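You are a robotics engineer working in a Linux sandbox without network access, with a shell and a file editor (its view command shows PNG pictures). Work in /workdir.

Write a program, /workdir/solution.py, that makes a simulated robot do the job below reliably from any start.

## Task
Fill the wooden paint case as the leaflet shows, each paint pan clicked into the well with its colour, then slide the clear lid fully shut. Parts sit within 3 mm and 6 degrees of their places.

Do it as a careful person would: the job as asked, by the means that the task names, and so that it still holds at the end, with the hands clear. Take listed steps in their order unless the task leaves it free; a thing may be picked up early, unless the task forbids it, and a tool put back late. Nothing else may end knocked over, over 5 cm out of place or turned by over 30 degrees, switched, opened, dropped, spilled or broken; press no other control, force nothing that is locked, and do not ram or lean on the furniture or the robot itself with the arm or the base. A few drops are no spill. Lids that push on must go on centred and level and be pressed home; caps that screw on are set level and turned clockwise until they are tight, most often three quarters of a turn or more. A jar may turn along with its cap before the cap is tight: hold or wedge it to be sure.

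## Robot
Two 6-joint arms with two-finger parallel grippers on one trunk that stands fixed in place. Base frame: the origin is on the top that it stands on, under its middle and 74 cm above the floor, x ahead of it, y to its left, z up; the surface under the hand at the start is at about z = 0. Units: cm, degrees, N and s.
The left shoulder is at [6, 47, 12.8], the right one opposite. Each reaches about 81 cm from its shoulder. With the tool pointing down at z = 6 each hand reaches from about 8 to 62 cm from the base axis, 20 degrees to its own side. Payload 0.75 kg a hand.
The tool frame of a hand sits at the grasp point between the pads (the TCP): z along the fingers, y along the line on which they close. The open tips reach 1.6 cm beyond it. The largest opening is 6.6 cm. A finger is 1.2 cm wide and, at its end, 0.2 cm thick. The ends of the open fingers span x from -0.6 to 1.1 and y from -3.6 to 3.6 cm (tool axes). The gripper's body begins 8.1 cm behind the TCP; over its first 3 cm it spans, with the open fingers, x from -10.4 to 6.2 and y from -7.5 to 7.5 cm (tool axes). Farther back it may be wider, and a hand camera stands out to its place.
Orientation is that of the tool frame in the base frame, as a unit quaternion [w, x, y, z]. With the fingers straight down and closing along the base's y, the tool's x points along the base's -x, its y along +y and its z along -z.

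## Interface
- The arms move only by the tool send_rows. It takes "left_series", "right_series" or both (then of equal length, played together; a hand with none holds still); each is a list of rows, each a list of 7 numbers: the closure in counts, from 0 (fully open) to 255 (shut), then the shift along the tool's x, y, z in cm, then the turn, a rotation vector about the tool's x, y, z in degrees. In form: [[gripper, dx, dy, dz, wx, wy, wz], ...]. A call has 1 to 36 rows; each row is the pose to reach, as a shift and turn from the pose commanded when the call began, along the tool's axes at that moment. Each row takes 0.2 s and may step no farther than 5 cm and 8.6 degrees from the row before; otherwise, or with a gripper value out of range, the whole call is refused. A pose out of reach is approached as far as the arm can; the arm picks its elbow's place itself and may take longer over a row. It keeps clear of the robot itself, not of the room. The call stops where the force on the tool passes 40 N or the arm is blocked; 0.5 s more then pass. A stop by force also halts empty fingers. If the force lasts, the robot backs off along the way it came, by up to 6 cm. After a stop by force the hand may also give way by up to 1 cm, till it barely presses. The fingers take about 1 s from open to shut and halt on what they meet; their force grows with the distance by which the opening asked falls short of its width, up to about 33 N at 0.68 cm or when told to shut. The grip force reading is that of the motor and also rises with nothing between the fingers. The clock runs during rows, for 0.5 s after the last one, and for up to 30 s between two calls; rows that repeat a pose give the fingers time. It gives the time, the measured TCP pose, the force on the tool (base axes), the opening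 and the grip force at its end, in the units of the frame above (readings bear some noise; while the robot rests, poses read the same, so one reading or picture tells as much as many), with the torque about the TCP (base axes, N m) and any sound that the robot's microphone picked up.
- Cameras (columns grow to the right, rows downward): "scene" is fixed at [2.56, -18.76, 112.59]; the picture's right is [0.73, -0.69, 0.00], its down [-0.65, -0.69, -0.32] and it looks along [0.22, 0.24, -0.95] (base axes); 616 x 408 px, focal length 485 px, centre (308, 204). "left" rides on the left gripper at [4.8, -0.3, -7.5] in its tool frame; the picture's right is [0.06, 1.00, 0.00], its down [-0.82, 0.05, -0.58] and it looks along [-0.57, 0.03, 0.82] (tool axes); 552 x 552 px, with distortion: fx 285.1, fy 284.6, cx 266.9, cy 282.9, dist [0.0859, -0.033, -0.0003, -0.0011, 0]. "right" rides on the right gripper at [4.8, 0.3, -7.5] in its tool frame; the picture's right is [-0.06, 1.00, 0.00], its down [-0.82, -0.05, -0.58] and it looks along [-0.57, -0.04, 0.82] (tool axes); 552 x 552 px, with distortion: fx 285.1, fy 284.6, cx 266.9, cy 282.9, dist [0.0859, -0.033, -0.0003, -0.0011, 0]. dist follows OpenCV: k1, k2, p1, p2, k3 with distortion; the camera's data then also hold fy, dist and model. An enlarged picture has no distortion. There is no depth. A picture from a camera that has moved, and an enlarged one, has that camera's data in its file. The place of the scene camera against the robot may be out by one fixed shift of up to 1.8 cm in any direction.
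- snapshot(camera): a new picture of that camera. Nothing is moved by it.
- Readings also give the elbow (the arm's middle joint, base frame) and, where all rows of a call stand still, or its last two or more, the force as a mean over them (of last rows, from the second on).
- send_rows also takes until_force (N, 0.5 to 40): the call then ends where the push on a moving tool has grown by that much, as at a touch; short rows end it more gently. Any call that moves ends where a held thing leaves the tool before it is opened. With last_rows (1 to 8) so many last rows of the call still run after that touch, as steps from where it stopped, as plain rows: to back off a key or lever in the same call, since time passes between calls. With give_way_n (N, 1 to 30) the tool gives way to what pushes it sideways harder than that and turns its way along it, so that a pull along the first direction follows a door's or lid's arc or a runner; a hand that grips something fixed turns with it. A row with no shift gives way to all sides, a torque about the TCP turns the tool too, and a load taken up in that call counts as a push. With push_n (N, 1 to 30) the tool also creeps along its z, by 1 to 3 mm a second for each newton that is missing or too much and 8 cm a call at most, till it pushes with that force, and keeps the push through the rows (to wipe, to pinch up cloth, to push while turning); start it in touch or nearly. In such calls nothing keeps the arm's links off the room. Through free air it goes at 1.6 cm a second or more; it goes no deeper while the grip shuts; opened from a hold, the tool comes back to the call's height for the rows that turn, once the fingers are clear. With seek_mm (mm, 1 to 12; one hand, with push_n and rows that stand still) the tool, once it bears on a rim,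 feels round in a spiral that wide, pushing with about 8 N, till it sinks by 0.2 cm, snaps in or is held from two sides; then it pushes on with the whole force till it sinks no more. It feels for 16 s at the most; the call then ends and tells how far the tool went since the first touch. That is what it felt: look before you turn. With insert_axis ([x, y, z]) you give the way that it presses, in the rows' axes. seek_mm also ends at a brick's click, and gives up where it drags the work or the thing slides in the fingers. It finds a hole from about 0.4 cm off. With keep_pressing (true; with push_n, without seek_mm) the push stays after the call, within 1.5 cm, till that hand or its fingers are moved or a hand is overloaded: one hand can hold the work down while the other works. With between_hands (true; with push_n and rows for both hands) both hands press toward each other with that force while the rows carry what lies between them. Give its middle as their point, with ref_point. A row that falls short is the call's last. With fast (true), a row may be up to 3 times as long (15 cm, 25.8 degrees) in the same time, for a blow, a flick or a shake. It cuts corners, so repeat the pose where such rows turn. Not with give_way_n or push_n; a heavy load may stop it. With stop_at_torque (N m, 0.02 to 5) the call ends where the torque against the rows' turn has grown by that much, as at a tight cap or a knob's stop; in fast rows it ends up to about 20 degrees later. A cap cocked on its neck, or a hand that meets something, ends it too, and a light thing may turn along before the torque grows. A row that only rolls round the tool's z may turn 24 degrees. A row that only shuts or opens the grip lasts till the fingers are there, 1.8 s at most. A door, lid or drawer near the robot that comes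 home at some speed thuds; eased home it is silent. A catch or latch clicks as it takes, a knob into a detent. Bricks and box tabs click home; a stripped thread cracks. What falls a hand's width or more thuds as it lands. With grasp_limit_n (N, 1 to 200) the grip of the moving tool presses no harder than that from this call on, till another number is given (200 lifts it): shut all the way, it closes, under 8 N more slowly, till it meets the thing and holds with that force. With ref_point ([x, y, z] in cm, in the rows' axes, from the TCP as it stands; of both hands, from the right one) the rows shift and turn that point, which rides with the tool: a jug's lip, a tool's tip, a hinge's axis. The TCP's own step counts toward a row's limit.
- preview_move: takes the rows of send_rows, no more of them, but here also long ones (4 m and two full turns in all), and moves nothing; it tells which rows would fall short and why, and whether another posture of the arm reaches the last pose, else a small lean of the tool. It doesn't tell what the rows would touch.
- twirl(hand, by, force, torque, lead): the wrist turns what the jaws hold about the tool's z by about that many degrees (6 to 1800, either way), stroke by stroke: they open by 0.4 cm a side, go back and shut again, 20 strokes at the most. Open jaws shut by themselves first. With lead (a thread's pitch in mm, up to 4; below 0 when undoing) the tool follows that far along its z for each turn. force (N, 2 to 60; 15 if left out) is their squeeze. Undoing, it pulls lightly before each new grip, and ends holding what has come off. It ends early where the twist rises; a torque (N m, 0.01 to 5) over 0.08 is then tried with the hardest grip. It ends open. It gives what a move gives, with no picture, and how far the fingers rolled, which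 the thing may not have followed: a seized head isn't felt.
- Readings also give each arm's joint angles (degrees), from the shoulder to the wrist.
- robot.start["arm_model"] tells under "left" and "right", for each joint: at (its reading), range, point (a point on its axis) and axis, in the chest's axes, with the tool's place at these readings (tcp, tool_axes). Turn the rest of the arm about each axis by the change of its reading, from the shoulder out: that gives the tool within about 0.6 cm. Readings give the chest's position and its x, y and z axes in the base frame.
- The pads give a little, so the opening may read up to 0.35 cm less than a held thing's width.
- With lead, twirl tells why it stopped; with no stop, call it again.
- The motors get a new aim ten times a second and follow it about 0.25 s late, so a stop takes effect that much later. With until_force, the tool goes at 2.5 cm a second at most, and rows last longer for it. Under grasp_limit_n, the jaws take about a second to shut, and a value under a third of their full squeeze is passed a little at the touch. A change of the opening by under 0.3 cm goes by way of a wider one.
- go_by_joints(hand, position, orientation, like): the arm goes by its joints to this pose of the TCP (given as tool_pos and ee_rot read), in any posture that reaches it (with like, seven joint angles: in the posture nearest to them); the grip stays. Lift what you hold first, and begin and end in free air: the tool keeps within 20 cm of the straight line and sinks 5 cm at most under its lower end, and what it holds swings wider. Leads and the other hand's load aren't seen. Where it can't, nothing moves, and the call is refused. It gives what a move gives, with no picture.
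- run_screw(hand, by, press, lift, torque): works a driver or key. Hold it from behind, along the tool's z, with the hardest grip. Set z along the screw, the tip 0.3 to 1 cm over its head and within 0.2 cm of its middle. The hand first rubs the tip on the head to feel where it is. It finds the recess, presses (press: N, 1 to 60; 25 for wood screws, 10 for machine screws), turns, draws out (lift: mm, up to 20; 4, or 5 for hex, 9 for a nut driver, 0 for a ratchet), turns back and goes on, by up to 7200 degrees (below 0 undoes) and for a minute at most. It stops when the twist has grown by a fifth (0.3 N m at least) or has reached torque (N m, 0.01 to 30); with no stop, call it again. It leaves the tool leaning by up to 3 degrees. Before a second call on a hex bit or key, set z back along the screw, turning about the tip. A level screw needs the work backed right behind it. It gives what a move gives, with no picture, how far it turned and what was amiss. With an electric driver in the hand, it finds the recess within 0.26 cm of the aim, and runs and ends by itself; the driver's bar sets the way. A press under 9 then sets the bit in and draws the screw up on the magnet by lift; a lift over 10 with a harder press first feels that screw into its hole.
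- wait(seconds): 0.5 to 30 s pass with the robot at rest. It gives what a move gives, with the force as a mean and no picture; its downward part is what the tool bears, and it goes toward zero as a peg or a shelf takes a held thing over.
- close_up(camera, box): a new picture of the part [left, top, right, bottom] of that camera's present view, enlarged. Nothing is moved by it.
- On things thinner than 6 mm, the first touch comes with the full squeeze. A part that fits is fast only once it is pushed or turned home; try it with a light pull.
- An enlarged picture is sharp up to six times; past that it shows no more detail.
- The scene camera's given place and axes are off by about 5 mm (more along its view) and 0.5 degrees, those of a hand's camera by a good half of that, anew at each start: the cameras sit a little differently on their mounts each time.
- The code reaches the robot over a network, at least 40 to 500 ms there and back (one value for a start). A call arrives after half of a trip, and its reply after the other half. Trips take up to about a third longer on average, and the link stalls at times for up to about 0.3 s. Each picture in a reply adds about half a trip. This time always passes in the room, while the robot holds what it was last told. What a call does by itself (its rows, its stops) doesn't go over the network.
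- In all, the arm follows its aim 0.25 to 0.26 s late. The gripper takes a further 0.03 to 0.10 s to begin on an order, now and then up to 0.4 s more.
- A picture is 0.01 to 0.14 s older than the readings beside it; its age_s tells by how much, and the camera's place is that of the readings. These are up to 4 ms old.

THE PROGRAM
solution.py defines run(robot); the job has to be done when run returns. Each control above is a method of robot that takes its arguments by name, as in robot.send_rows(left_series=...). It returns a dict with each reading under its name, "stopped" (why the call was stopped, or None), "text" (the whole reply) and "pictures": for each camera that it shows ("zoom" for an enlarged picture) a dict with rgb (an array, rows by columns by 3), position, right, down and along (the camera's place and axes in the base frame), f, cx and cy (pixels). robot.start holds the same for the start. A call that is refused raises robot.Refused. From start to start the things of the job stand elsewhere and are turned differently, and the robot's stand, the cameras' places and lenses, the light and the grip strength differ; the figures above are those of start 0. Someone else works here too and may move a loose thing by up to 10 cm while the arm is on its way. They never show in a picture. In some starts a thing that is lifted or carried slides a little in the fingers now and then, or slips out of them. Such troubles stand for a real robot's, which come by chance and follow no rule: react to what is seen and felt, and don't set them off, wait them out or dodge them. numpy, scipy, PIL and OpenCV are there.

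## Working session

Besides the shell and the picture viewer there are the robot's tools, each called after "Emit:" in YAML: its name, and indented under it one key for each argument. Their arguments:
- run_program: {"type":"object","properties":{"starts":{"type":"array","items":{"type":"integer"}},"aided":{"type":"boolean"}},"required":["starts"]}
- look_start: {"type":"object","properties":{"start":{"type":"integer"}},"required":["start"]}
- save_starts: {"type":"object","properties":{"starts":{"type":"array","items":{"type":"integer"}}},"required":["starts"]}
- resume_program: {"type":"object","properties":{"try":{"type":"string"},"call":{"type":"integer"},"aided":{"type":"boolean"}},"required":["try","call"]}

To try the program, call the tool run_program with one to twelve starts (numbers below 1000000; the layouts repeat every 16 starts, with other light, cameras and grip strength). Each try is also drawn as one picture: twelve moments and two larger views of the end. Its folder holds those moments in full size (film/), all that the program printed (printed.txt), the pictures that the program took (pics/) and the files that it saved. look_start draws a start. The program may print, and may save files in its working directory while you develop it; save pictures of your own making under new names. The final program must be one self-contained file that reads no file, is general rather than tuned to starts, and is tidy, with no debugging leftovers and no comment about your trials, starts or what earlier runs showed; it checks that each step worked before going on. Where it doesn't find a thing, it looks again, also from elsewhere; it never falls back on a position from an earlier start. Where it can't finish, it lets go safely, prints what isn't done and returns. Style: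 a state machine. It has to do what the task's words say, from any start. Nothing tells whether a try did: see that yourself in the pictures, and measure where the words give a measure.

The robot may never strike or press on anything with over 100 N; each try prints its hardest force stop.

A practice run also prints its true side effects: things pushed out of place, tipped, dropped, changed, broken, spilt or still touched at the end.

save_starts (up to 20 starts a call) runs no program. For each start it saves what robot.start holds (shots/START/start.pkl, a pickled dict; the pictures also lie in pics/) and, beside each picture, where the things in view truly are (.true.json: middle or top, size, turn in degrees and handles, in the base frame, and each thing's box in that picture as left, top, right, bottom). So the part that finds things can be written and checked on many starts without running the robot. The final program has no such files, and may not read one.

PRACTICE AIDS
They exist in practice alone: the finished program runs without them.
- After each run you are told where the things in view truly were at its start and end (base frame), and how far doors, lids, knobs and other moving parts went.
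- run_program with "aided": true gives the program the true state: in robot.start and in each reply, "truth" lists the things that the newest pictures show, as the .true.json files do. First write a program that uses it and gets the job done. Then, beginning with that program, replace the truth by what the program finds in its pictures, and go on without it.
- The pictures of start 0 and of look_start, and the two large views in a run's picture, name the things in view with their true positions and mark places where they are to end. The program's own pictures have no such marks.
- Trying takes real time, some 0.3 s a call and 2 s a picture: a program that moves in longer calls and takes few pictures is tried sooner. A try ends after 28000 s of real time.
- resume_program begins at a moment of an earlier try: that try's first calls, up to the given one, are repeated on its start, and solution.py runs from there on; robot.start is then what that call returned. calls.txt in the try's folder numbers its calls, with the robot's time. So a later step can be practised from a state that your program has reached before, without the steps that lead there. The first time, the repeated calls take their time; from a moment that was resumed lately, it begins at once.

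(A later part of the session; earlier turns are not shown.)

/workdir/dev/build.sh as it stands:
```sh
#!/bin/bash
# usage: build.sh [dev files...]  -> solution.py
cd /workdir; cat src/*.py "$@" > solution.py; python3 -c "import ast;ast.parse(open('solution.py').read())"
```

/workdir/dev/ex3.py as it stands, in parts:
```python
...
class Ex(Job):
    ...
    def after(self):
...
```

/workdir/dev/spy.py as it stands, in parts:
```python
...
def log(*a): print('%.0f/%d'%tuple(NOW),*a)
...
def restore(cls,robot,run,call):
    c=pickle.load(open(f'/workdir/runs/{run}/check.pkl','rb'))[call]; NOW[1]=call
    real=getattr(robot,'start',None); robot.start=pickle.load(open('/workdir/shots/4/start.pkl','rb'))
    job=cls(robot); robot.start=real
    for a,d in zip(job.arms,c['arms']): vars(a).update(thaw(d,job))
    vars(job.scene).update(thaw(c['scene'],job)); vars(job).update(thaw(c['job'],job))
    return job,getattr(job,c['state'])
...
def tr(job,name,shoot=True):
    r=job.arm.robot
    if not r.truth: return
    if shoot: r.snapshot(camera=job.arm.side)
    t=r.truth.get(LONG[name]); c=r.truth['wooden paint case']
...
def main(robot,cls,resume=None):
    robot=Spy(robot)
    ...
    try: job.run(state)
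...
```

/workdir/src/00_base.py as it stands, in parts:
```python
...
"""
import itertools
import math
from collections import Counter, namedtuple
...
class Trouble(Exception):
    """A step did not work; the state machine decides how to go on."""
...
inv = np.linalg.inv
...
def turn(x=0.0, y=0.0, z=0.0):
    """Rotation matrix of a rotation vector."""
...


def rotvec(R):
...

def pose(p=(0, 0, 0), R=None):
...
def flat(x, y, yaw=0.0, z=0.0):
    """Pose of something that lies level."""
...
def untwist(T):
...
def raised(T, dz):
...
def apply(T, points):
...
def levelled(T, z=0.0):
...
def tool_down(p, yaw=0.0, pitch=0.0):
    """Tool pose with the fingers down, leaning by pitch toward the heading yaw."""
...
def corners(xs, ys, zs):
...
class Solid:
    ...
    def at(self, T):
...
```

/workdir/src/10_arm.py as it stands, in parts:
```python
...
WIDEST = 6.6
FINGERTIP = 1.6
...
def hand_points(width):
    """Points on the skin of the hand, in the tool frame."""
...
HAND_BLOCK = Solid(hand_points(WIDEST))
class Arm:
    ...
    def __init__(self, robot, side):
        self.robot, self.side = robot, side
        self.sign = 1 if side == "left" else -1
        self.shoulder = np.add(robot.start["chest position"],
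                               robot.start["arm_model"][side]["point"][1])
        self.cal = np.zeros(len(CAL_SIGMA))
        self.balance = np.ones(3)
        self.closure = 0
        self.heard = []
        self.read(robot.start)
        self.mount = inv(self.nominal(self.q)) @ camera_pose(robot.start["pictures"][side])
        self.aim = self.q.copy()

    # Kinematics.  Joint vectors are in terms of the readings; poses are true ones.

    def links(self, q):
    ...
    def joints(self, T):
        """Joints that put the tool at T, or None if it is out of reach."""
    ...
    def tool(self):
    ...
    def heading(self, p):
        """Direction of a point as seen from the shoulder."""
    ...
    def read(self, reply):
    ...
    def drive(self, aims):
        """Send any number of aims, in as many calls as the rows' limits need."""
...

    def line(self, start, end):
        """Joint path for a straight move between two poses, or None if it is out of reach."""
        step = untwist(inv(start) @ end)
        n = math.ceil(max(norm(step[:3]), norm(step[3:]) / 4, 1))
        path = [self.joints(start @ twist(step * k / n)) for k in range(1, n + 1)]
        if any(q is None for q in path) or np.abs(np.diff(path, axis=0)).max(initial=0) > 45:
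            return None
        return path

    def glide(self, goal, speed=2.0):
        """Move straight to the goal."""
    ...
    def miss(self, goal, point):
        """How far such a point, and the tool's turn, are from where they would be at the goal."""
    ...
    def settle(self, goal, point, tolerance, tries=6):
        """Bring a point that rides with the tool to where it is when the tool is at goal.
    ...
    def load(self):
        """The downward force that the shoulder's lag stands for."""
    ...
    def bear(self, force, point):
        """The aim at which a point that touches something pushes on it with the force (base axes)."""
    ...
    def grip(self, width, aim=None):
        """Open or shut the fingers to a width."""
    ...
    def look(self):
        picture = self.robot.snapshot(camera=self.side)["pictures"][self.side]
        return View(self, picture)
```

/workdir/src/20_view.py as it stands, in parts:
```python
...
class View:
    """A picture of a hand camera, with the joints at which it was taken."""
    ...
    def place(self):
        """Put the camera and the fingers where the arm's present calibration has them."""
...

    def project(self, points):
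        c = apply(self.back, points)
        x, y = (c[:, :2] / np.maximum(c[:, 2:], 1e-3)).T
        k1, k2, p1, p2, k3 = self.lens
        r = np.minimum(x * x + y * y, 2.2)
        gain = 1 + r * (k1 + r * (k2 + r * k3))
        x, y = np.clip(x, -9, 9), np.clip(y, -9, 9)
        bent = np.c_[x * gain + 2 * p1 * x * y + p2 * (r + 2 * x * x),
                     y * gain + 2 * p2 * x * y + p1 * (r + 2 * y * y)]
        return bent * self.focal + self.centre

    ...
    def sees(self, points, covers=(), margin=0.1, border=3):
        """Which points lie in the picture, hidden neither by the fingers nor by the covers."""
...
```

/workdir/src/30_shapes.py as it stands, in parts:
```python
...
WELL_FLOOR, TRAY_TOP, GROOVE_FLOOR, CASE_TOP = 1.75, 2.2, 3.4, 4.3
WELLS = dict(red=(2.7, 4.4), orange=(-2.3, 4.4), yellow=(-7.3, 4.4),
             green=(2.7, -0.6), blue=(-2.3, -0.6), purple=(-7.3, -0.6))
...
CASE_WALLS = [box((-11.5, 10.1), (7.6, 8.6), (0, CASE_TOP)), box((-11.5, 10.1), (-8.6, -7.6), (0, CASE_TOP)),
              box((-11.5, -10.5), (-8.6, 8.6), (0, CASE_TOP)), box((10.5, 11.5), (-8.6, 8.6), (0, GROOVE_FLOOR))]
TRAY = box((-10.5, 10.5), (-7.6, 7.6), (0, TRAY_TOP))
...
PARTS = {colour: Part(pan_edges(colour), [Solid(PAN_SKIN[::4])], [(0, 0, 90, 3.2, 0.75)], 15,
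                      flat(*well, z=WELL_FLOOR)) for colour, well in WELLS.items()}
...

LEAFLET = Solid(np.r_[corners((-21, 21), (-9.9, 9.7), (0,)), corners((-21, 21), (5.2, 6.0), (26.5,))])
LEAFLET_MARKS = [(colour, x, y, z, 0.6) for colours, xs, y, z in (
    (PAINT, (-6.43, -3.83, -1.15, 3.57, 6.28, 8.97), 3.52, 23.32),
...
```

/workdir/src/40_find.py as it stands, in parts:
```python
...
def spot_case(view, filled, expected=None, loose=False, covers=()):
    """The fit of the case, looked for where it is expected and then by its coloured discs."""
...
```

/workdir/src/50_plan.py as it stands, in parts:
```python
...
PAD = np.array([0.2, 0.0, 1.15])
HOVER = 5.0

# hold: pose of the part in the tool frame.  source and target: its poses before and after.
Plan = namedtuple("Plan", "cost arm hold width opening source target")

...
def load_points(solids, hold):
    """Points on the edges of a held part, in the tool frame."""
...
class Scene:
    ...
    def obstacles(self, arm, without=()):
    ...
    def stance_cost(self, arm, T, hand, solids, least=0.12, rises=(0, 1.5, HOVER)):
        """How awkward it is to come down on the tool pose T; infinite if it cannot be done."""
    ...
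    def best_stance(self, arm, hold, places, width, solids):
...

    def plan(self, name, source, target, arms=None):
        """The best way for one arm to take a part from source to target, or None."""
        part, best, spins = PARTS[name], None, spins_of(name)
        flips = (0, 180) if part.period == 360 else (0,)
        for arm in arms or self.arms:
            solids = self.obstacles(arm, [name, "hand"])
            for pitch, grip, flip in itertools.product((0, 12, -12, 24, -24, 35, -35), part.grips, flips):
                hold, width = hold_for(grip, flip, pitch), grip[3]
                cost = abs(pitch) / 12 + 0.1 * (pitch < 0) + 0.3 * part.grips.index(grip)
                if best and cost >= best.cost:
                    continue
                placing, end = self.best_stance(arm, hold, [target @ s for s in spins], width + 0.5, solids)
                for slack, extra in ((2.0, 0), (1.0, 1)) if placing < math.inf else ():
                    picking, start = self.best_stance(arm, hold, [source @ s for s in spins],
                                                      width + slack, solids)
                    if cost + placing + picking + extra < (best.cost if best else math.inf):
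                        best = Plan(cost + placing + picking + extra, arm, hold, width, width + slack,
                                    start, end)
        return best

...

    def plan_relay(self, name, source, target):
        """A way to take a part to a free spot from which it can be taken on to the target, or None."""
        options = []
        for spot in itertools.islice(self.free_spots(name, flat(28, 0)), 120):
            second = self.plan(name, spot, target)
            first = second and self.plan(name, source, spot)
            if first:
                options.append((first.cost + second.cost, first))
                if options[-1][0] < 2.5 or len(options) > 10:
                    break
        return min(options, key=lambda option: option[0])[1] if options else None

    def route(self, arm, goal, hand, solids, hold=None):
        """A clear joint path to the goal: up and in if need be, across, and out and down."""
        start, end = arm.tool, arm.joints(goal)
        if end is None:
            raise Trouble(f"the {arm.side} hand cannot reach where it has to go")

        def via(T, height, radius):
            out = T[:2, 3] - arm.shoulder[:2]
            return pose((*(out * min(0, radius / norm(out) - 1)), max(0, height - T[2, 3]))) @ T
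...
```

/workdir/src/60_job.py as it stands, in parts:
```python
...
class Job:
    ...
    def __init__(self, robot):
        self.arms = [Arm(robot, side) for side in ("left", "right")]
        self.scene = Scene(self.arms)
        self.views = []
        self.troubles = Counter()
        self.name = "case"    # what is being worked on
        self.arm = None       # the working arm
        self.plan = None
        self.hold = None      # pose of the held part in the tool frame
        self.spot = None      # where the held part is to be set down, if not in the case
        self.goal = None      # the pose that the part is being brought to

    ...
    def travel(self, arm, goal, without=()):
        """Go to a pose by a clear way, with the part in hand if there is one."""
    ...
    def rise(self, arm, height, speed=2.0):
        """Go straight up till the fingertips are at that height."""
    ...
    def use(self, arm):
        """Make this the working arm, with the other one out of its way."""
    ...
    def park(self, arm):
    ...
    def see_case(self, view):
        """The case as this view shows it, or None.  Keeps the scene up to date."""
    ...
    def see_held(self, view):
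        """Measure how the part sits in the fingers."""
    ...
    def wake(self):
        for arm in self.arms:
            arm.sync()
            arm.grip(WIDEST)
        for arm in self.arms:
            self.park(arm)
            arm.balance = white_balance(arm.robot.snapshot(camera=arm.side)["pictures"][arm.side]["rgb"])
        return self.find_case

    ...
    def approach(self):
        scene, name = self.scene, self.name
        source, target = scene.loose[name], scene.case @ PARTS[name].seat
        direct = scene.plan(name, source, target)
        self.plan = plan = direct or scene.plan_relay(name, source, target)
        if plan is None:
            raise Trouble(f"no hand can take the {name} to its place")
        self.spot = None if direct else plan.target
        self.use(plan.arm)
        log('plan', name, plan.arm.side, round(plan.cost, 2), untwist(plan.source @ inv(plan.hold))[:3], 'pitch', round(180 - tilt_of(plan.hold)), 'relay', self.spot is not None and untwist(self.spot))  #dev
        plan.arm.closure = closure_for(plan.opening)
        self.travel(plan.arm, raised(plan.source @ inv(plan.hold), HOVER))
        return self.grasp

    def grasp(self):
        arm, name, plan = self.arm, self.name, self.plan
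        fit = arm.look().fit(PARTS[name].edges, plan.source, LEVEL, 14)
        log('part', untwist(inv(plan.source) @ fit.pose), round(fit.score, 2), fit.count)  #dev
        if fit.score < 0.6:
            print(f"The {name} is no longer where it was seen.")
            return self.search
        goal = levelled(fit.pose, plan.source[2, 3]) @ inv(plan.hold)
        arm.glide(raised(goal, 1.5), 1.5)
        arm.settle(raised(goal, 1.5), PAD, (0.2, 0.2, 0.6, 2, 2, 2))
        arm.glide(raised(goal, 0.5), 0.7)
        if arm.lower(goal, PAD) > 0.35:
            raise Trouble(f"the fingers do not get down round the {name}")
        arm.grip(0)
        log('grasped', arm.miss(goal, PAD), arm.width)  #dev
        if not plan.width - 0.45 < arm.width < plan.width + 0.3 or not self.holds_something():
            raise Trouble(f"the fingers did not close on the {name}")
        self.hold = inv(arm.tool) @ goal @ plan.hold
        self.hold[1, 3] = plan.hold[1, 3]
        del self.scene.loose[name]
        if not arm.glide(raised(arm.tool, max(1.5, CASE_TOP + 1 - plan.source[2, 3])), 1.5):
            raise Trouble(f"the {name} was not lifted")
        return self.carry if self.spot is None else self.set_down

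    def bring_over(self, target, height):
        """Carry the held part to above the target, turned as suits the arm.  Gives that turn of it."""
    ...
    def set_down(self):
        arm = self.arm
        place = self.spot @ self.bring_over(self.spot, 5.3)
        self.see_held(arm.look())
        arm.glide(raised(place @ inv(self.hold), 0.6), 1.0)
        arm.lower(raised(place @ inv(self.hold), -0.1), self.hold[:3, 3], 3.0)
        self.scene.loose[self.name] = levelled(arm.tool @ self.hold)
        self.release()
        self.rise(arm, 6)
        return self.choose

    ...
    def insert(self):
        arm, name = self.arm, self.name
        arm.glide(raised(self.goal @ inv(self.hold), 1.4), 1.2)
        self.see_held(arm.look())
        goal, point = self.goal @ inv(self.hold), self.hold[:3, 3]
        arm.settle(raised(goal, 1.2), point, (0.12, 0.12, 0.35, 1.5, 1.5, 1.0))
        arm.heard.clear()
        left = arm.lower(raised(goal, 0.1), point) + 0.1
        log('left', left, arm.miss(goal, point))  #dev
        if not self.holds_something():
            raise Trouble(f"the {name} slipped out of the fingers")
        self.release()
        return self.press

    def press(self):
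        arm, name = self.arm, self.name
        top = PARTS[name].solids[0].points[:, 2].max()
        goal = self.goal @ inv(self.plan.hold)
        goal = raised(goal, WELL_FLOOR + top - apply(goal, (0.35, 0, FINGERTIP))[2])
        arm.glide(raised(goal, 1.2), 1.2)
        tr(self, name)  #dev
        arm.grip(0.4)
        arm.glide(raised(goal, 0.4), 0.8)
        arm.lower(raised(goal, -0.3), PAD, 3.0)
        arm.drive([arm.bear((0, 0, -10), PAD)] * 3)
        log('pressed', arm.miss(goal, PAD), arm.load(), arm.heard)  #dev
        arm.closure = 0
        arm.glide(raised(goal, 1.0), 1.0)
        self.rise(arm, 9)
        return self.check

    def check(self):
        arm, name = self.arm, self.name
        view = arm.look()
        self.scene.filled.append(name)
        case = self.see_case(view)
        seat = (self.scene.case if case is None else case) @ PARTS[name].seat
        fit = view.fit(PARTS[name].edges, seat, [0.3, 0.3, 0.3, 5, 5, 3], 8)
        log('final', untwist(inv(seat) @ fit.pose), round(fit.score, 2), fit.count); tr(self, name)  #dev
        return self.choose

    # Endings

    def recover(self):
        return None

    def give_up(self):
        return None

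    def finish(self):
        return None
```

View /workdir/tmp/a.png

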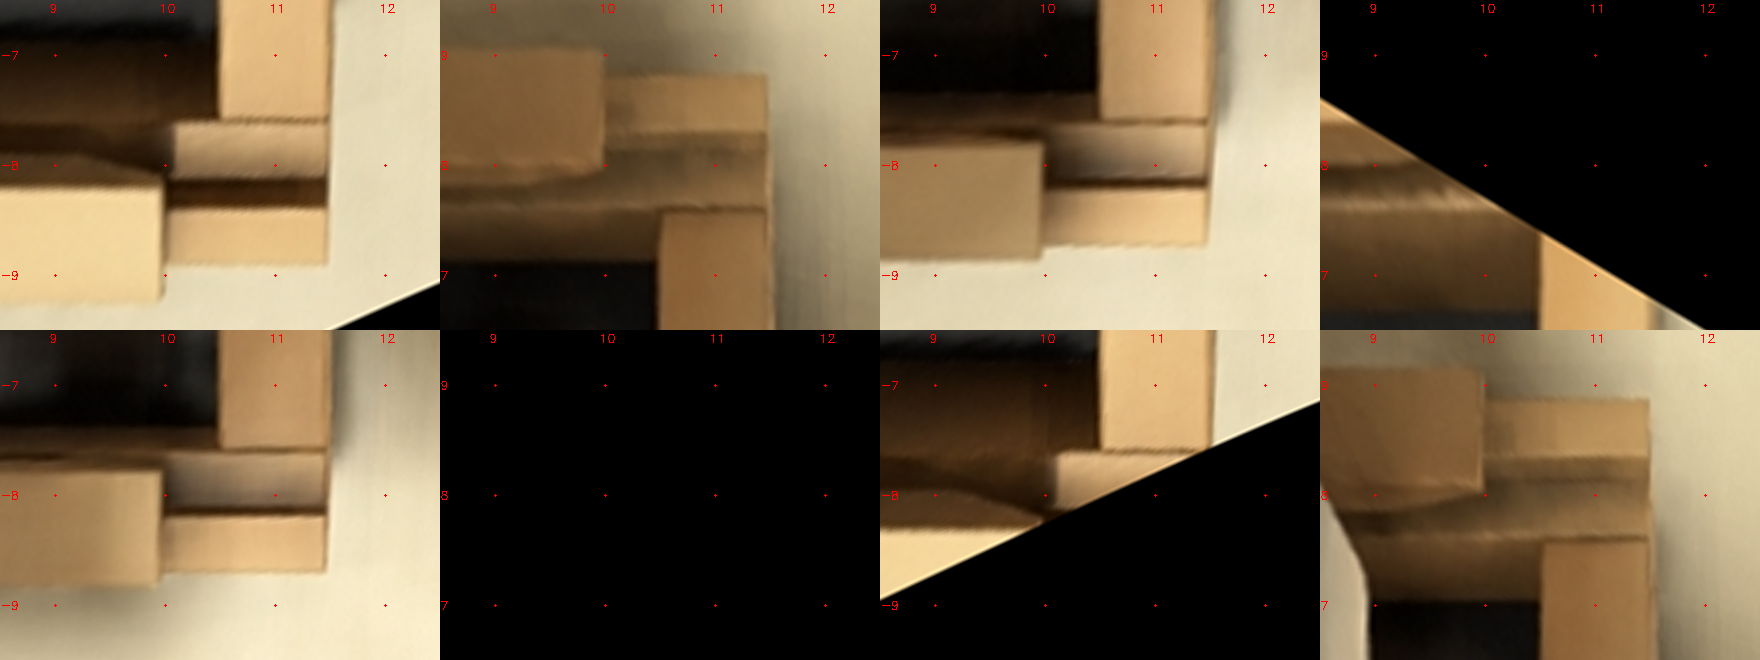

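```bash
cd /workdir; python3 - <<'E'
p='src/50_plan.py'; s=open(p).read()
s=s.replace('''    def plan(self, name, source, target, arms=None):
        """The best way for one arm to take a part from source to target, or None."""''','''    def run_in_cost(self, arm, hold, case):
        """How awkward it is to slide the lid into the case if that stands at the given pose."""
        hand, solids = hand_points(2.5), self.obstacles(arm, ["case", "hand"])
        points = apply(case @ LID_ENTRY @ flat(1.5, 0), load_points(PARTS["lid"].solids, np.eye(4)))
        if min(solid.distance(points).min() for solid in solids) < 0:
            return math.inf
        return max(self.stance_cost(arm, case @ lid @ inv(hold), hand, solids, rises=(0, 2))
                   for lid in (LID_ENTRY @ flat(1.5, 0), LID_ENTRY @ flat(-10, 0), PARTS["lid"].seat))

    def plan(self, name, source, target=None):
        """The best way for one arm to take a part from source to target or into the case, or None."""''')
s=s.replace("for arm in arms or self.arms:","for arm in self.arms:")
s=s.replace('''                placing, end = self.best_stance(arm, hold, [target @ s for s in spins], width + 0.5, solids)
''','''                if name == "lid" and target is None:
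                    placing = self.run_in_cost(arm, hold, self.case)
                else:
                    end = self.case @ part.seat if target is None else target
                    placing, _ = self.best_stance(arm, hold, [end @ s for s in spins], width + 0.5, solids)
''')
s=s.replace("start, end)\n        return best","start, target)\n        return best")
s=s.replace("# hold: pose of the part in the tool frame.  source and target: its poses before and after.\nPlan = namedtuple(\"Plan\", \"cost arm hold width opening source target\")",
"# hold: pose of the part in the tool frame.  source: where it lies.  spot: where it is to be set\n# down, or None if it goes into the case.\nPlan = namedtuple(\"Plan\", \"cost arm hold width opening source spot\")")
s=s.replace('''    def plan_relay(self, name, source, target):
        """A way to take a part to a free spot from which it can be taken on to the target, or None."""''','''    def plan_relay(self, name, source):
        """A way to take a part to a free spot from which it can be taken into the case, or None."""''')
s=s.replace("second = self.plan(name, spot, target)","second = self.plan(name, spot)")
s=s.replace('''    def route(self''','''    def viewpoint(self, arm, points):
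        """A tool pose from which the hand camera has a good view of the points, or None."""
        middle, hand, solids = points.mean(axis=0), hand_points(WIDEST), self.obstacles(arm)
        covers = self.fixtures + [HAND_BLOCK.at(other.tool) for other in self.arms if other is not arm]
        options = []
        for distance, pitch, roll in itertools.product((19, 23, 28), (-12, 0, 12, 24, 36), range(-135, 136, 45)):
            T = tool_down(middle, arm.heading(middle), pitch) @ flat(0, 0, roll)
            T = T @ pose(-arm.mount[:3, 3] - distance * CLEAR_SIGHT)
            cost = self.stance_cost(arm, T, hand, solids, least=2.0, rises=(0,))
            if cost < math.inf:
                hidden = 1 - arm.last_view.from_joints(arm.joints(T)).sees(points, covers).mean()
                options.append((10 * hidden + cost + distance / 8 + abs(pitch) / 40, T))
        return min(options, key=lambda option: option[0])[1] if options else None

    def route(self''')
s=s.replace("HOVER = 5.0\n","HOVER = 5.0\nCLEAR_SIGHT = np.array([-0.2, 0.0, 0.98])  # the middle of what a hand camera sees past the fingers\n")
open(p,'w').write(s)

p='src/20_view.py'; s=open(p).read()
s=s.replace('''    def project(self''','''    def from_joints(self, q):
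        """What the camera would have in view at other joint angles, with the fingers open."""
        other = copy.copy(self)
        other.q, other.width = q, WIDEST
        other.place()
        return other

    def project(self''')
open(p,'w').write(s)
p='src/00_base.py'; s=open(p).read()
s=s.replace("import itertools\n","import copy\nimport itertools\n")
open(p,'w').write(s)
p='src/10_arm.py'; s=open(p).read()
s=s.replace('''        return View(self, picture)''','''        self.last_view = View(self, picture)
        return self.last_view''')
s=s.replace('''        self.aim = self.q.copy()

    # Kinematics''','''        self.aim = self.q.copy()
        self.last_view = View(self, robot.start["pictures"][side])

    # Kinematics''')
open(p,'w').write(s)
p='src/30_shapes.py'; s=open(p).read()
s=s.replace("\nLEAFLET = Solid","LID_NOSE = np.array([-11.0, 0.0, 0.0])\nLID_ENTRY = flat(21.9, 0, z=GROOVE_FLOOR)  # the lid with its nose on the ledge of the open end\n\nLEAFLET = Solid")
open(p,'w').write(s)

p='src/60_job.py'; s=open(p).read()
s=s.replace('''        source, target = scene.loose[name], scene.case @ PARTS[name].seat
        direct = scene.plan(name, source, target)
        self.plan = plan = direct or scene.plan_relay(name, source, target)
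''','''        self.plan = plan = scene.plan(name, scene.loose[name]) or scene.plan_relay(name, scene.loose[name])
''').replace('''        self.spot = None if direct else plan.target
''','').replace("self.spot is not None and untwist(self.spot)","plan.spot is not None and untwist(plan.spot)")
s=s.replace('''        self.spot = None      # where the held part is to be set down, if not in the case
''','')
s=s.replace("return self.carry if self.spot is None else self.set_down","""if plan.spot is not None:
            return self.set_down
        return self.carry_lid if name == "lid" else self.carry""")
s=s.replace("place = self.spot @ self.bring_over(self.spot, 5.3)","place = self.plan.spot @ self.bring_over(self.plan.spot, 5.3)")
a=s.index('    def press(self)'); b=s.index('    # Endings')
s=s[:a]+'''    def press(self):
        arm, name = self.arm, self.name
        top = self.goal[2, 3] + PARTS[name].solids[0].points[:, 2].max()
        goal = self.goal @ inv(self.plan.hold)
        goal = raised(goal, top - apply(goal, (0.35, 0, FINGERTIP))[2])
        arm.glide(raised(goal, 1.2), 1.2)
        tr(self, name)  #dev
        arm.grip(0.4)
        arm.glide(raised(goal, 0.2), 0.5)
        for force in (6, 10):
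            arm.drive([arm.bear((0, 0, -force), PAD)] * 2)
            log('pressed', arm.miss(goal, PAD), arm.load(), arm.heard)  #dev
        arm.glide(raised(goal, 1.0), 1.0)
        return self.check

    def check(self):
        arm, name = self.arm, self.name
        arm.closure = 0
        self.rise(arm, 9)
        view = arm.look()
        self.scene.filled.append(name)
        case = self.see_case(view)
        case = self.scene.case if case is None else case
        seat = case @ PARTS[name].seat
        fit = view.fit(PARTS[name].edges, seat, [0.3, 0.3, 0.15, 2, 2, 3], 8,
                       [solid.at(case) for solid in (*CASE_WALLS, TRAY)])
        log('final', untwist(inv(seat) @ fit.pose), round(fit.score, 2), fit.count); tr(self, name)  #dev
        return self.choose

    # The lid

    @property
    def helper(self):
        return next(arm for arm in self.arms if arm is not self.arm)

    def watch(self):
        """Have the other hand look at the case and the lid.  Gives the lid's pose against the case."""
        arm, view = self.arm, self.helper.look()
        covers = [HAND_BLOCK.at(arm.tool)]
        case = spot_case(view, self.scene.filled, self.scene.case, covers=covers)
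        lid = view.fit(lid_edges, arm.tool @ self.hold, [0.5, 0.5, 0.4, 1.5, 2.5, 1.5], 14, covers)
        log('watch case', case and (untwist(inv(self.scene.case) @ case.pose), round(case.score, 2), case.count), 'lid', untwist(inv(arm.tool @ self.hold) @ lid.pose), round(lid.score, 2), lid.count)  #dev
        if case is None or lid.score < 0.55:
            raise Trouble("the case and the lid are not seen where they should be")
        self.scene.case = levelled(case.pose)
        against = inv(case.pose) @ lid.pose
        self.hold = inv(arm.tool) @ self.scene.case @ against
        log('   nose', apply(against, LID_NOSE), 'knob', apply(against, (10, 0, 0)), rotvec(against[:3, :3])); tr(self, 'lid')  #dev
        return against

    def lid_goal(self, depth, nose=0.0, tail=0.0):
        """The tool pose at which the lid is that far in, with its nose and tail that much too high."""
        slope = math.degrees((nose - tail) / 21)
        lid = LID_ENTRY @ pose(LID_NOSE + (-depth, 0, nose), turn(y=slope)) @ pose(-LID_NOSE)
        return self.scene.case @ lid @ inv(self.hold)

    def carry_lid(self):
        arm, helper, scene = self.arm, self.helper, self.scene
        self.see_held(arm.look())
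        self.travel(arm, self.lid_goal(-1.5, 2.2, 2.2))
        self.see_held(arm.look())
        goal = scene.viewpoint(helper, apply(scene.case, corners((4, 9, 14, 19), (-8, 0, 8), (GROOVE_FLOOR,))))
        if goal is None:
            raise Trouble("the other hand cannot see the open end of the case")
        helper.closure = 0
        self.travel(helper, goal)
        return self.lay_lid

    def lay_lid(self):
        arm = self.arm
        self.watch()
        arm.glide(self.lid_goal(0, 0.9, 1.2), 1.0)
        self.watch()
        nose = apply(self.hold, LID_NOSE)
        log(arm.settle(self.lid_goal(0, 0.8, 1.1), nose, (0.12, 0.12, 0.25, 1.0, 1.0, 0.7)))
        self.watch()
        arm.glide(self.lid_goal(0, -0.2, 0.3), 0.4)
        self.watch()
        return self.enter_lid

    def enter_lid(self):
        arm = self.arm
        arm.glide(self.lid_goal(3, -0.1, 0.1), 0.5)
        self.watch()
        arm.glide(self.lid_goal(7.5, 0, 0), 0.6)
        self.watch()
        return self.shut_lid

    def shut_lid(self):
        return None

'''+s[b:]
s=s.replace("        return self.press\n","        return self.press if name in (*WELLS, \"brush\") else self.check\n")
open(p,'w').write(s)
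E
sed -i "s/vars(a).update(thaw(d,job))/vars(a).update({k:v for k,v in thaw(d,job).items() if k!='last_view'})/" dev/spy.py
cat > dev/ex4.py <<'E'
class Ex(Job):
    def shut_lid(self):
        arm=self.arm; arm.grip(2.3); self.watch()
        for d in (12,16,19,20.5,21.3,21.8,22.3):
            arm.glide(raised(self.lid_goal(d),0.2),1.0); log('d',d,arm.q-arm.aim)
            if d>=19: log(untwist(inv(self.scene.case)@arm.tool@self.hold)); tr(self,'lid'); continue
            self.watch()
            if d==16: self.rise(self.helper,22)
        return None
def run(robot): main(robot,Ex,('011_start4',299))
E
dev/build.sh dev/spy.py dev/ex4.py
```

```text
(no output)
```

Emit:
resume_program:
  try: "runs/011_start4"
  call: 299
  aided: true

```text
start 4: the program ran to its end; ended at 444 s after 83 calls; force stops 0; side effects: pc lid is still touched; picture: runs/012_start4/film.png
truly, at the start (base frame, cm): wooden paint case middle [34.0, 4.0, 2.2], turned -90.0 degrees; mixing palette middle [19.7, -28.6, 0.8], turned -32.0 degrees; paint brush middle [38.6, -13.4, 0.6], turned -165.0 degrees; eraser middle [25.1, -12.7, 0.8], turned 171.0 degrees; clear sliding lid middle [38.3, -38.9, 1.1], turned 113.0 degrees; yellow paint pan middle [22.0, 20.3, 0.8], turned -151.0 degrees; orange paint pan middle [30.6, 29.0, 0.8], turned 108.0 degrees; red paint pan middle [21.9, -3.7, 0.8], turned -70.0 degrees; purple paint pan middle [17.7, 4.7, 0.8], turned -128.0 degrees; blue paint pan middle [41.9, 26.1, 0.8], turned 13.0 degrees; green paint pan middle [34.3, 21.9, 0.8], turned -78.0 degrees; leaflet middle [61.1, 4.0, 13.3], turned -90.0 degrees
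truly, at the end (base frame, cm): wooden paint case middle [34.0, 3.9, 2.2], turned -91.0 degrees; mixing palette middle [35.8, -3.8, 2.5], turned 89.0 degrees; paint brush middle [29.2, 6.7, 2.5], turned -91.0 degrees; eraser middle [29.0, -3.5, 2.5], turned -91.0 degrees; clear sliding lid middle [34.0, 1.9, 4.5], turned -91.0 degrees; yellow paint pan middle [38.5, 11.2, 2.5], turned -175.0 degrees; orange paint pan middle [38.4, 6.2, 2.5], turned 142.0 degrees; red paint pan middle [38.3, 1.2, 2.5], turned -77.0 degrees; purple paint pan middle [33.5, 11.2, 2.5], turned -130.0 degrees; blue paint pan middle [33.4, 6.2, 2.5], turned -20.0 degrees; green paint pan middle [33.3, 1.2, 2.5], turned -89.0 degrees; leaflet middle [61.1, 4.0, 13.3], turned -90.0 degrees
442/377    >> ['right hand out of reach, approached as far as the arm can: row 1 (row 1: the arm would meet the other arm; short by 0.7 cm and 1.0 degrees)']
442/377 d 21.3 [0. 0. 0. 0. 0. 0.]
442/377 [ 0.98  0.41  4.78  1.07  1.34 -0.25]
442/378    truth lid [1.5  0.03 4.5 ] yaw 0.0 tilt 0 [3.4, 5.5] case [34.0, 3.9, 2.2] -91.0 0
443/379    >> ['right hand out of reach, approached as far as the arm can: row 1 (row 1: the arm would meet the other arm; short by 0.8 cm and 1.0 degrees)']
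443/379 d 21.8 [0. 0. 0. 0. 0. 0.]
443/379 [ 0.96  0.41  4.78  1.07  1.34 -0.25]
443/380    truth lid [1.5  0.03 4.5 ] yaw 0.0 tilt 0 [3.4, 5.5] case [34.0, 3.9, 2.2] -91.0 0
444/381    >> ['right hand out of reach, approached as far as the arm can: row 1 (row 1: the arm would meet the other arm; short by 0.9 cm and 1.0 degrees)']
444/381 d 22.3 [0. 0. 0. 0. 0. 0.]
444/381 [ 0.94  0.41  4.78  1.07  1.34 -0.25]
444/382    truth lid [1.5  0.03 4.5 ] yaw 0.0 tilt 0 [3.4, 5.5] case [34.0, 3.9, 2.2] -91.0 0
```

```bash
cd /workdir; grep -v "^ *$" runs/012_start4/printed.txt | cut -c1-220
```

```text
0/299 STATE approach brush
0/299 plan brush right 1.22 [ 37.55 -13.8    2.03] pitch 12 relay False
367/300 STATE grasp brush
367/301 part [-0.08  0.08 -0.06 -0.01  0.04  0.21] 0.87 121
370/303    lower [-0.1  -0.01  0.5  -0.06  0.26 -0.3 ] -0.1
371/304    lower [ 0.06  0.11  0.31  0.07 -0.08 -0.07] 0.7
372/305    lower [-0.03 -0.03 -0.04 -0.44  0.2  -0.01] 0.5
373/306 grasped [-0.04 -0.05 -0.05 -0.46  0.32 -0.01] 1.11
375/307 STATE carry brush
380/309 held [ 0.23 -0.01  0.07 -0.08  0.07  0.1 ] 0.86 82
380/309 case (array([-0.01,  0.03, -0.03,  0.06, -0.02, -0.09]), np.float64(0.73), 66)
380/309 STATE insert brush
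381/311 held [ 0.01  0.01 -0.08  0.11 -1.59 -0.11] 0.82 78
384/314    lower [ 0.1   0.09  1.36 -0.04 -0.33 -0.18] -6.1
385/315    lower [-0.06 -0.05  1.13 -0.52  0.09  0.36] -1.6
385/316    lower [-0.07 -0.08  0.85 -0.69  0.13  0.11] -0.5
386/317    lower [-0.02  0.02  0.62 -0.45  0.05  0.01] 0.7
387/318    lower [ 0.    0.12  0.43 -0.36  0.44  0.05] -0.2
388/319    lower [ 0.02 -0.11  0.   -1.02  0.31 -0.06] 0.1
388/319 left 0.10305690861393671 [ 0.02 -0.11  0.1  -1.02  0.31 -0.06]
389/320 STATE press brush
390/322    truth brush [0.08 0.05 2.5 ] yaw 0.0 tilt 0 [2.0, 3.1] case [34.0, 3.9, 2.2] -91.0 0
394/325 pressed [ 0.03 -0.06  0.11 -0.43 -0.36  0.2 ] 4.870275112825616 []
394/326 pressed [ 0.02 -0.09  0.08 -0.69 -0.78  0.41] 10.143706007152698 []
396/327 STATE check brush
397/329 case (array([-0.07,  0.02, -0.06,  0.14, -0.02,  0.09]), np.float64(0.92), 255)
397/329 final [ 0.17  0.04 -0.14 -0.27  0.92  0.12] 0.91 86
397/330    truth brush [0.08 0.05 2.5 ] yaw 0.0 tilt 0 [2.0, 3.1] case [34.0, 3.9, 2.2] -91.0 0
397/330 STATE choose brush
397/330 STATE approach lid
397/330 plan lid right 0.51 [ 34.94 -29.74   2.15] pitch 0 relay False
400/331 STATE grasp lid
400/332 part [-0.01  0.1  -0.02 -0.12  0.03 -0.08] 0.99 147
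403/334    lower [-0.01  0.01  0.54  0.13  0.    0.04] 1.2
404/335    lower [-0.    0.01  0.23 -0.14  0.19  0.03] 0.5
404/336    lower [ 0.05  0.01  0.06 -0.15  0.18  0.02] 1.8
406/337 grasped [ 0.05  0.01  0.05 -0.15  0.18  0.02] 1.54
407/338 STATE carry_lid lid
407/339 held [ 0.    0.02 -0.08 -0.75 -0.1   0.1 ] 0.99 92
416/342 held [-0.01 -0.01  0.07  0.18  0.26  0.07] 0.9 84
420/343 STATE lay_lid lid
420/344 watch case (array([-0.01, -0.04,  0.  ,  0.02,  0.12,  0.08]), np.float64(0.99), 176) lid [ 0.12  0.28  0.15  0.19 -0.66 -0.38] 0.88 240
420/344    nose [12.53  0.3   5.6 ] knob [33.53  0.14  5.85] [ 0.24 -0.68 -0.42]
420/345    truth lid [22.8   0.31  6.7 ] yaw 0.0 tilt 1 [5.5, 7.8] case [34.0, 3.9, 2.2] -91.0 0
422/347 watch case (array([-0.03, -0.02, -0.01, -0.04,  0.13, -0.03]), np.float64(0.97), 171) lid [ 0.02 -0.08 -0.12  0.03  0.18  0.03] 0.88 257
422/347    nose [11.12 -0.19  4.  ] knob [32.12 -0.13  4.41] [-0.32 -1.12  0.17]
422/348    truth lid [21.41 -0.12  5.2 ] yaw 1.0 tilt 0 [4.1, 6.3] case [34.0, 3.9, 2.2] -91.0 0
425/351 True
425/352 watch case (array([-0.05, -0.03, -0.02, -0.09,  0.09, -0.01]), np.float64(1.0), 176) lid [-0.06 -0.04 -0.09 -0.02  0.27  0.04] 0.89 262
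425/352    nose [10.94  0.04  4.16] knob [31.94  0.11  4.33] [ 0.33 -0.49  0.2 ]
425/353    truth lid [21.2   0.08  5.3 ] yaw 1.0 tilt 1 [4.1, 6.4] case [34.0, 3.9, 2.2] -91.0 0
426/355 watch case (array([-0.03, -0.02, -0.02, -0.07,  0.22,  0.04]), np.float64(0.96), 169) lid [-0.01 -0.01 -0.08 -0.2   0.49  0.05] 0.95 284
426/355    nose [10.86  0.02  3.39] knob [31.86  0.05  3.76] [ 0.06 -1.03  0.07]
426/356    truth lid [21.1   0.08  4.6 ] yaw 0.0 tilt 1 [3.4, 5.8] case [34.0, 3.9, 2.2] -91.0 0
426/356 STATE enter_lid lid
428/358 watch case (array([-0.02, -0.02, -0.02, -0.06,  0.19, -0.02]), np.float64(0.91), 160) lid [-0.05 -0.02 -0.07 -0.13  1.05  0.02] 0.96 304
428/358    nose [ 7.97 -0.04  3.37] knob [28.97 -0.04  3.26] [-0.13  0.29  0.  ]
428/359    truth lid [18.3  -0.07  4.4 ] yaw 0.0 tilt 0 [3.3, 5.5] case [34.0, 3.9, 2.2] -91.0 0
431/361 watch case (array([-0.03, -0.02, -0.02, -0.09,  0.23, -0.02]), np.float64(0.93), 161) lid [-0.07 -0.01 -0.03 -0.7   0.25 -0.03] 0.95 285
431/361    nose [3.44 0.03 3.42] knob [24.44  0.02  3.36] [-0.6   0.19 -0.05]
431/362    truth lid [13.8   0.05  4.5 ] yaw 0.0 tilt 0 [3.4, 5.5] case [34.0, 3.9, 2.2] -91.0 0
431/362 STATE shut_lid lid
432/364 watch case (array([-0.01, -0.01, -0.02, -0.06,  0.23, -0.02]), np.float64(0.95), 166) lid [-0.02 -0.02 -0.08 -0.41  1.08 -0.  ] 0.95 288
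432/364    nose [3.39 0.01 3.55] knob [24.39 -0.01  3.21] [-0.95  0.92 -0.04]
432/365    truth lid [13.8  -0.05  4.4 ] yaw 0.0 tilt 1 [3.2, 5.6] case [34.0, 3.9, 2.2] -91.0 0
434/366 d 12 [-0.18  0.32  0.61  0.13  0.02 -0.1 ]
434/367 watch case (array([-0.01, -0.02, -0.01, -0.08,  0.25,  0.09]), np.float64(0.95), 165) lid [ 0.35 -0.08 -0.3  -0.25  0.1  -0.03] 0.97 226
434/367    nose [-0.75  0.08  3.31] knob [20.25 -0.02  3.37] [-0.19 -0.17 -0.27]
434/368    truth lid [ 9.6  -0.02  4.5 ] yaw 0.0 tilt 0 [3.4, 5.5] case [34.0, 3.9, 2.2] -91.0 0
436/369    >> ['right hand out of reach, approached as far as the arm can: row 3 (row 3: the arm would meet the other arm; short by 0.6 cm and 0.0 degrees)']
436/369 d 16 [0. 0. 0. 0. 0. 0.]
436/370 watch case (array([-0.01, -0.  , -0.  , -0.09,  0.26, -0.01]), np.float64(0.94), 163) lid [ 0.04  0.   -0.09  0.21  0.32 -0.07] 0.97 206
436/370    nose [-2.27  0.12  3.27] knob [18.72  0.02  3.35] [ 0.05 -0.24 -0.3 ]
436/371    truth lid [8.1  0.05 4.5 ] yaw 0.0 tilt 0 [3.4, 5.5] case [34.0, 3.9, 2.2] -91.0 0
440/373 d 19 [-0.13 -0.02 -0.01 -0.16 -0.06  0.02]
440/373 [ 2.53  0.35  4.4   0.66  0.89 -0.2 ]
440/374    truth lid [1.9  0.04 4.5 ] yaw 0.0 tilt 0 [3.4, 5.5] case [34.0, 3.9, 2.2] -91.0 0
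441/375 d 20.5 [-0.1  -0.61  0.46 -0.29 -0.51  0.15]
441/375 [ 1.04  0.38  4.78  1.07  1.34 -0.25]
441/376    truth lid [1.5  0.03 4.5 ] yaw 0.0 tilt 0 [3.4, 5.5] case [34.0, 3.9, 2.2] -91.0 0
442/377    >> ['right hand out of reach, approached as far as the arm can: row 1 (row 1: the arm would meet the other arm; short by 0.7 cm and 1.0 degrees)']
442/377 d 21.3 [0. 0. 0. 0. 0. 0.]
442/377 [ 0.98  0.41  4.78  1.07  1.34 -0.25]
442/378    truth lid [1.5  0.03 4.5 ] yaw 0.0 tilt 0 [3.4, 5.5] case [34.0, 3.9, 2.2] -91.0 0
443/379    >> ['right hand out of reach, approached as far as the arm can: row 1 (row 1: the arm would meet the other arm; short by 0.8 cm and 1.0 degrees)']
443/379 d 21.8 [0. 0. 0. 0. 0. 0.]
443/379 [ 0.96  0.41  4.78  1.07  1.34 -0.25]
443/380    truth lid [1.5  0.03 4.5 ] yaw 0.0 tilt 0 [3.4, 5.5] case [34.0, 3.9, 2.2] -91.0 0
444/381    >> ['right hand out of reach, approached as far as the arm can: row 1 (row 1: the arm would meet the other arm; short by 0.9 cm and 1.0 degrees)']
444/381 d 22.3 [0. 0. 0. 0. 0. 0.]
444/381 [ 0.94  0.41  4.78  1.07  1.34 -0.25]
444/382    truth lid [1.5  0.03 4.5 ] yaw 0.0 tilt 0 [3.4, 5.5] case [34.0, 3.9, 2.2] -91.0 0
```

View /workdir/runs/012_start4/film.png

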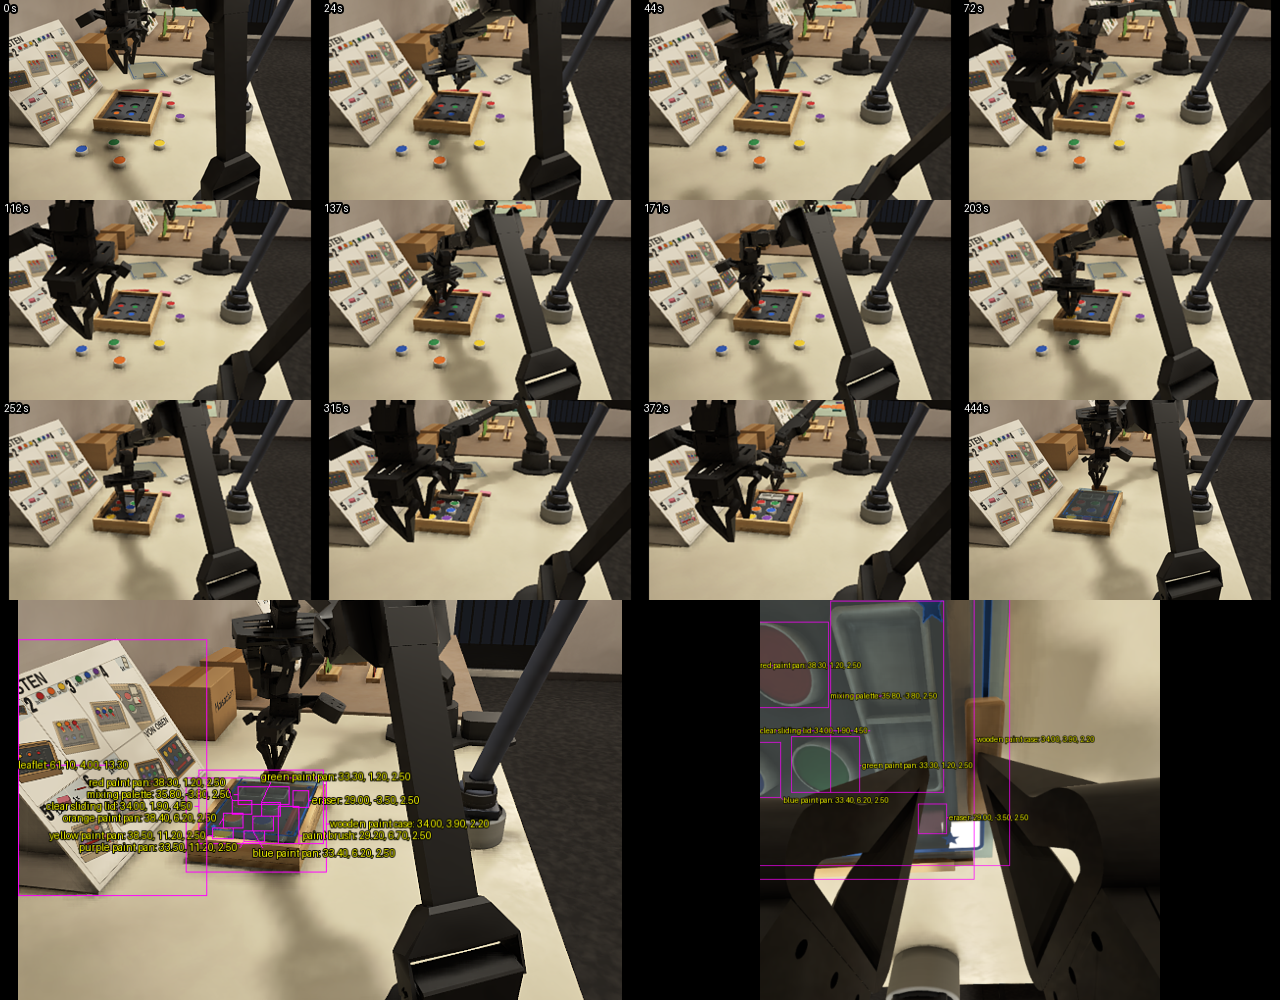

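```bash
cd /workdir
head -3 runs/012_start4/calls.txt; tail -2 runs/012_start4/calls.txt
cat > dev/ex4.py <<'E'
class Ex(Job):
    def shut_lid(self):
        arm=self.arm; arm.grip(2.3); self.park(self.helper)
        for d in (19,20.5,21.0,21.4,21.8,22.2,22.6,23.0):
            arm.glide(raised(self.lid_goal(d),0.3),1.0); log('d',d,arm.q-arm.aim,untwist(inv(self.scene.case)@arm.tool@self.hold)); tr(self,'lid')
        arm.glide(raised(self.lid_goal(22.6),0.3),1.0); arm.glide(raised(arm.tool,3),1.0); arm.closure=0; self.rise(arm,13); arm.look(); tr(self,'lid')
        for a in self.arms:
            self.use(a); self.hold=None
            self.travel(a,self.scene.viewpoint(a,apply(self.scene.case,corners((-11,0,11),(-8,0,8),(3.7,))))); v=a.look()
            c=spot_case(v,self.scene.filled,self.scene.case); log(c and (untwist(inv(self.scene.case)@c.pose),c.score,c.count))
            if c:
                f=v.fit(lid_edges,c.pose@PARTS['lid'].seat,[.8,.3,.05,.3,.3,1],10); log(untwist(inv(c.pose)@f.pose),f.score,f.count)
        return None
def run(robot): main(robot,Ex,('012_start4',362))
E
dev/build.sh dev/spy.py dev/ex4.py
```

```text
1 0.8 s go_by_joints
2 1.8 s send_rows
3 2.5 s go_by_joints
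381 443.9 s send_rows
382 444.0 s snapshot
```

Emit:
resume_program:
  try: "runs/012_start4"
  call: 362
  aided: true

```text
start 4: the program ran to its end; ended at 485 s after 33 calls; force stops 0; side effects: none; picture: runs/013_start4/film.png
truly, at the start (base frame, cm): wooden paint case middle [34.0, 4.0, 2.2], turned -90.0 degrees; mixing palette middle [19.7, -28.6, 0.8], turned -32.0 degrees; paint brush middle [38.6, -13.4, 0.6], turned -165.0 degrees; eraser middle [25.1, -12.7, 0.8], turned 171.0 degrees; clear sliding lid middle [38.3, -38.9, 1.1], turned 113.0 degrees; yellow paint pan middle [22.0, 20.3, 0.8], turned -151.0 degrees; orange paint pan middle [30.6, 29.0, 0.8], turned 108.0 degrees; red paint pan middle [21.9, -3.7, 0.8], turned -70.0 degrees; purple paint pan middle [17.7, 4.7, 0.8], turned -128.0 degrees; blue paint pan middle [41.9, 26.1, 0.8], turned 13.0 degrees; green paint pan middle [34.3, 21.9, 0.8], turned -78.0 degrees; leaflet middle [61.1, 4.0, 13.3], turned -90.0 degrees
truly, at the end (base frame, cm): wooden paint case middle [34.1, 4.3, 2.2], turned -90.0 degrees; mixing palette middle [36.0, -3.5, 2.5], turned 89.0 degrees; paint brush middle [29.2, 7.0, 2.5], turned -91.0 degrees; eraser middle [29.2, -3.2, 2.5], turned -90.0 degrees; clear sliding lid middle [34.1, 3.8, 4.5], turned -90.0 degrees; yellow paint pan middle [38.5, 11.5, 2.5], turned -175.0 degrees; orange paint pan middle [38.5, 6.5, 2.5], turned 143.0 degrees; red paint pan middle [38.5, 1.5, 2.5], turned -76.0 degrees; purple paint pan middle [33.5, 11.6, 2.5], turned -129.0 degrees; blue paint pan middle [33.5, 6.6, 2.5], turned -19.0 degrees; green paint pan middle [33.5, 1.6, 2.5], turned -88.0 degrees; leaflet middle [61.1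, 4.0, 13.3], turned -90.0 degrees
4.0, 3.9, 2.2] -91.0 0
446/375 d 22.2 [-0.66  0.23  1.03  0.13  0.17 -0.17] [ 0.17  0.4   3.59 -0.22 -0.33 -0.57]
446/376    truth lid [-0.1   0.01  4.5 ] yaw 0.0 tilt 0 [3.4, 5.5] case [34.0, 3.9, 2.2] -91.0 0
447/377 d 22.6 [-0.8   0.01  1.46 -0.24  0.36  0.2 ] [ 0.12  0.51  3.49 -0.23 -0.8  -1.02]
447/378    truth lid [-0.1   0.01  4.5 ] yaw 0.0 tilt 0 [3.4, 5.5] case [34.0, 3.9, 2.2] -91.0 0
448/379 d 23.0 [-1.06  0.24  1.25 -0.48  0.55  0.26] [-0.14  0.75  3.37 -0.24 -1.02 -1.  ]
448/380    truth lid [-0.1  0.   4.5] yaw 0.0 tilt 0 [3.4, 5.5] case [34.1, 4.2, 2.2] -90.0 0
452/385    truth lid [0.  0.  4.5] yaw 0.0 tilt 0 [3.4, 5.5] case [34.1, 4.3, 2.2] -90.0 0
469/390 (array([-0.2 ,  0.23,  0.02, -0.21, -0.18,  0.4 ]), np.float64(0.9292364990689013), 499)
469/390 [ 0.58  0.07  3.3  -0.03  0.31  0.09] 0.9978858350951374 472
485/395 (array([-0.17,  0.29,  0.01,  0.06,  0.11,  0.35]), np.float64(0.84765625), 434)
485/395 [ 0.43  0.05  3.32 -0.03 -0.17 -0.01] 0.9976580796252927 426
```

```bash
cd /workdir; grep -v "^ *$" runs/013_start4/printed.txt | cut -c1-220 | head -20; python3 - <<E
import cv2,numpy as np,glob
f=sorted(glob.glob('runs/013_start4/pics/*.png'))[-4:]; print(f)
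cv2.imwrite('tmp/a.png',np.hstack([cv2.imread(x) for x in f[1:]]))
E
```

```text
0/362 STATE shut_lid lid
440/365 d 19 [-0.24  0.21  0.84  0.14 -0.07 -0.32] [ 3.    0.08  3.73 -0.01  0.02  0.01]
440/366    truth lid [2.7  0.06 4.5 ] yaw 0.0 tilt 0 [3.4, 5.5] case [34.0, 3.9, 2.2] -91.0 0
441/367 d 20.5 [-0.23  0.38  0.6   0.06  0.06 -0.38] [ 1.43  0.09  3.73 -0.06  0.02  0.06]
441/368    truth lid [1.1  0.03 4.5 ] yaw 0.0 tilt 0 [3.4, 5.5] case [34.0, 3.9, 2.2] -91.0 0
442/369 d 21.0 [-0.29  0.4   0.61  0.19  0.04 -0.47] [ 0.96  0.13  3.71 -0.07  0.01  0.08]
442/370    truth lid [0.7  0.02 4.5 ] yaw 0.0 tilt 0 [3.4, 5.5] case [34.0, 3.9, 2.2] -91.0 0
444/371 d 21.4 [-0.4   0.32  0.71  0.2   0.02 -0.59] [ 0.64  0.19  3.72 -0.08  0.01  0.09]
444/372    truth lid [0.4  0.02 4.5 ] yaw 0.0 tilt 0 [3.4, 5.5] case [34.0, 3.9, 2.2] -91.0 0
445/373 d 21.8 [-0.39  0.33  0.66  0.21  0.07 -0.49] [ 0.23  0.2   3.74 -0.09  0.01 -0.01]
445/374    truth lid [-0.    0.01  4.5 ] yaw 0.0 tilt 0 [3.4, 5.5] case [34.0, 3.9, 2.2] -91.0 0
446/375 d 22.2 [-0.66  0.23  1.03  0.13  0.17 -0.17] [ 0.17  0.4   3.59 -0.22 -0.33 -0.57]
446/376    truth lid [-0.1   0.01  4.5 ] yaw 0.0 tilt 0 [3.4, 5.5] case [34.0, 3.9, 2.2] -91.0 0
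447/377 d 22.6 [-0.8   0.01  1.46 -0.24  0.36  0.2 ] [ 0.12  0.51  3.49 -0.23 -0.8  -1.02]
447/378    truth lid [-0.1   0.01  4.5 ] yaw 0.0 tilt 0 [3.4, 5.5] case [34.0, 3.9, 2.2] -91.0 0
448/379 d 23.0 [-1.06  0.24  1.25 -0.48  0.55  0.26] [-0.14  0.75  3.37 -0.24 -1.02 -1.  ]
448/380    truth lid [-0.1  0.   4.5] yaw 0.0 tilt 0 [3.4, 5.5] case [34.1, 4.2, 2.2] -90.0 0
452/385    truth lid [0.  0.  4.5] yaw 0.0 tilt 0 [3.4, 5.5] case [34.1, 4.3, 2.2] -90.0 0
469/390 (array([-0.2 ,  0.23,  0.02, -0.21, -0.18,  0.4 ]), np.float64(0.9292364990689013), 499)
469/390 [ 0.58  0.07  3.3  -0.03  0.31  0.09] 0.9978858350951374 472
['runs/013_start4/pics/426_right.png', 'runs/013_start4/pics/427_right.png', 'runs/013_start4/pics/432_left.png', 'runs/013_start4/pics/438_right.png']
```

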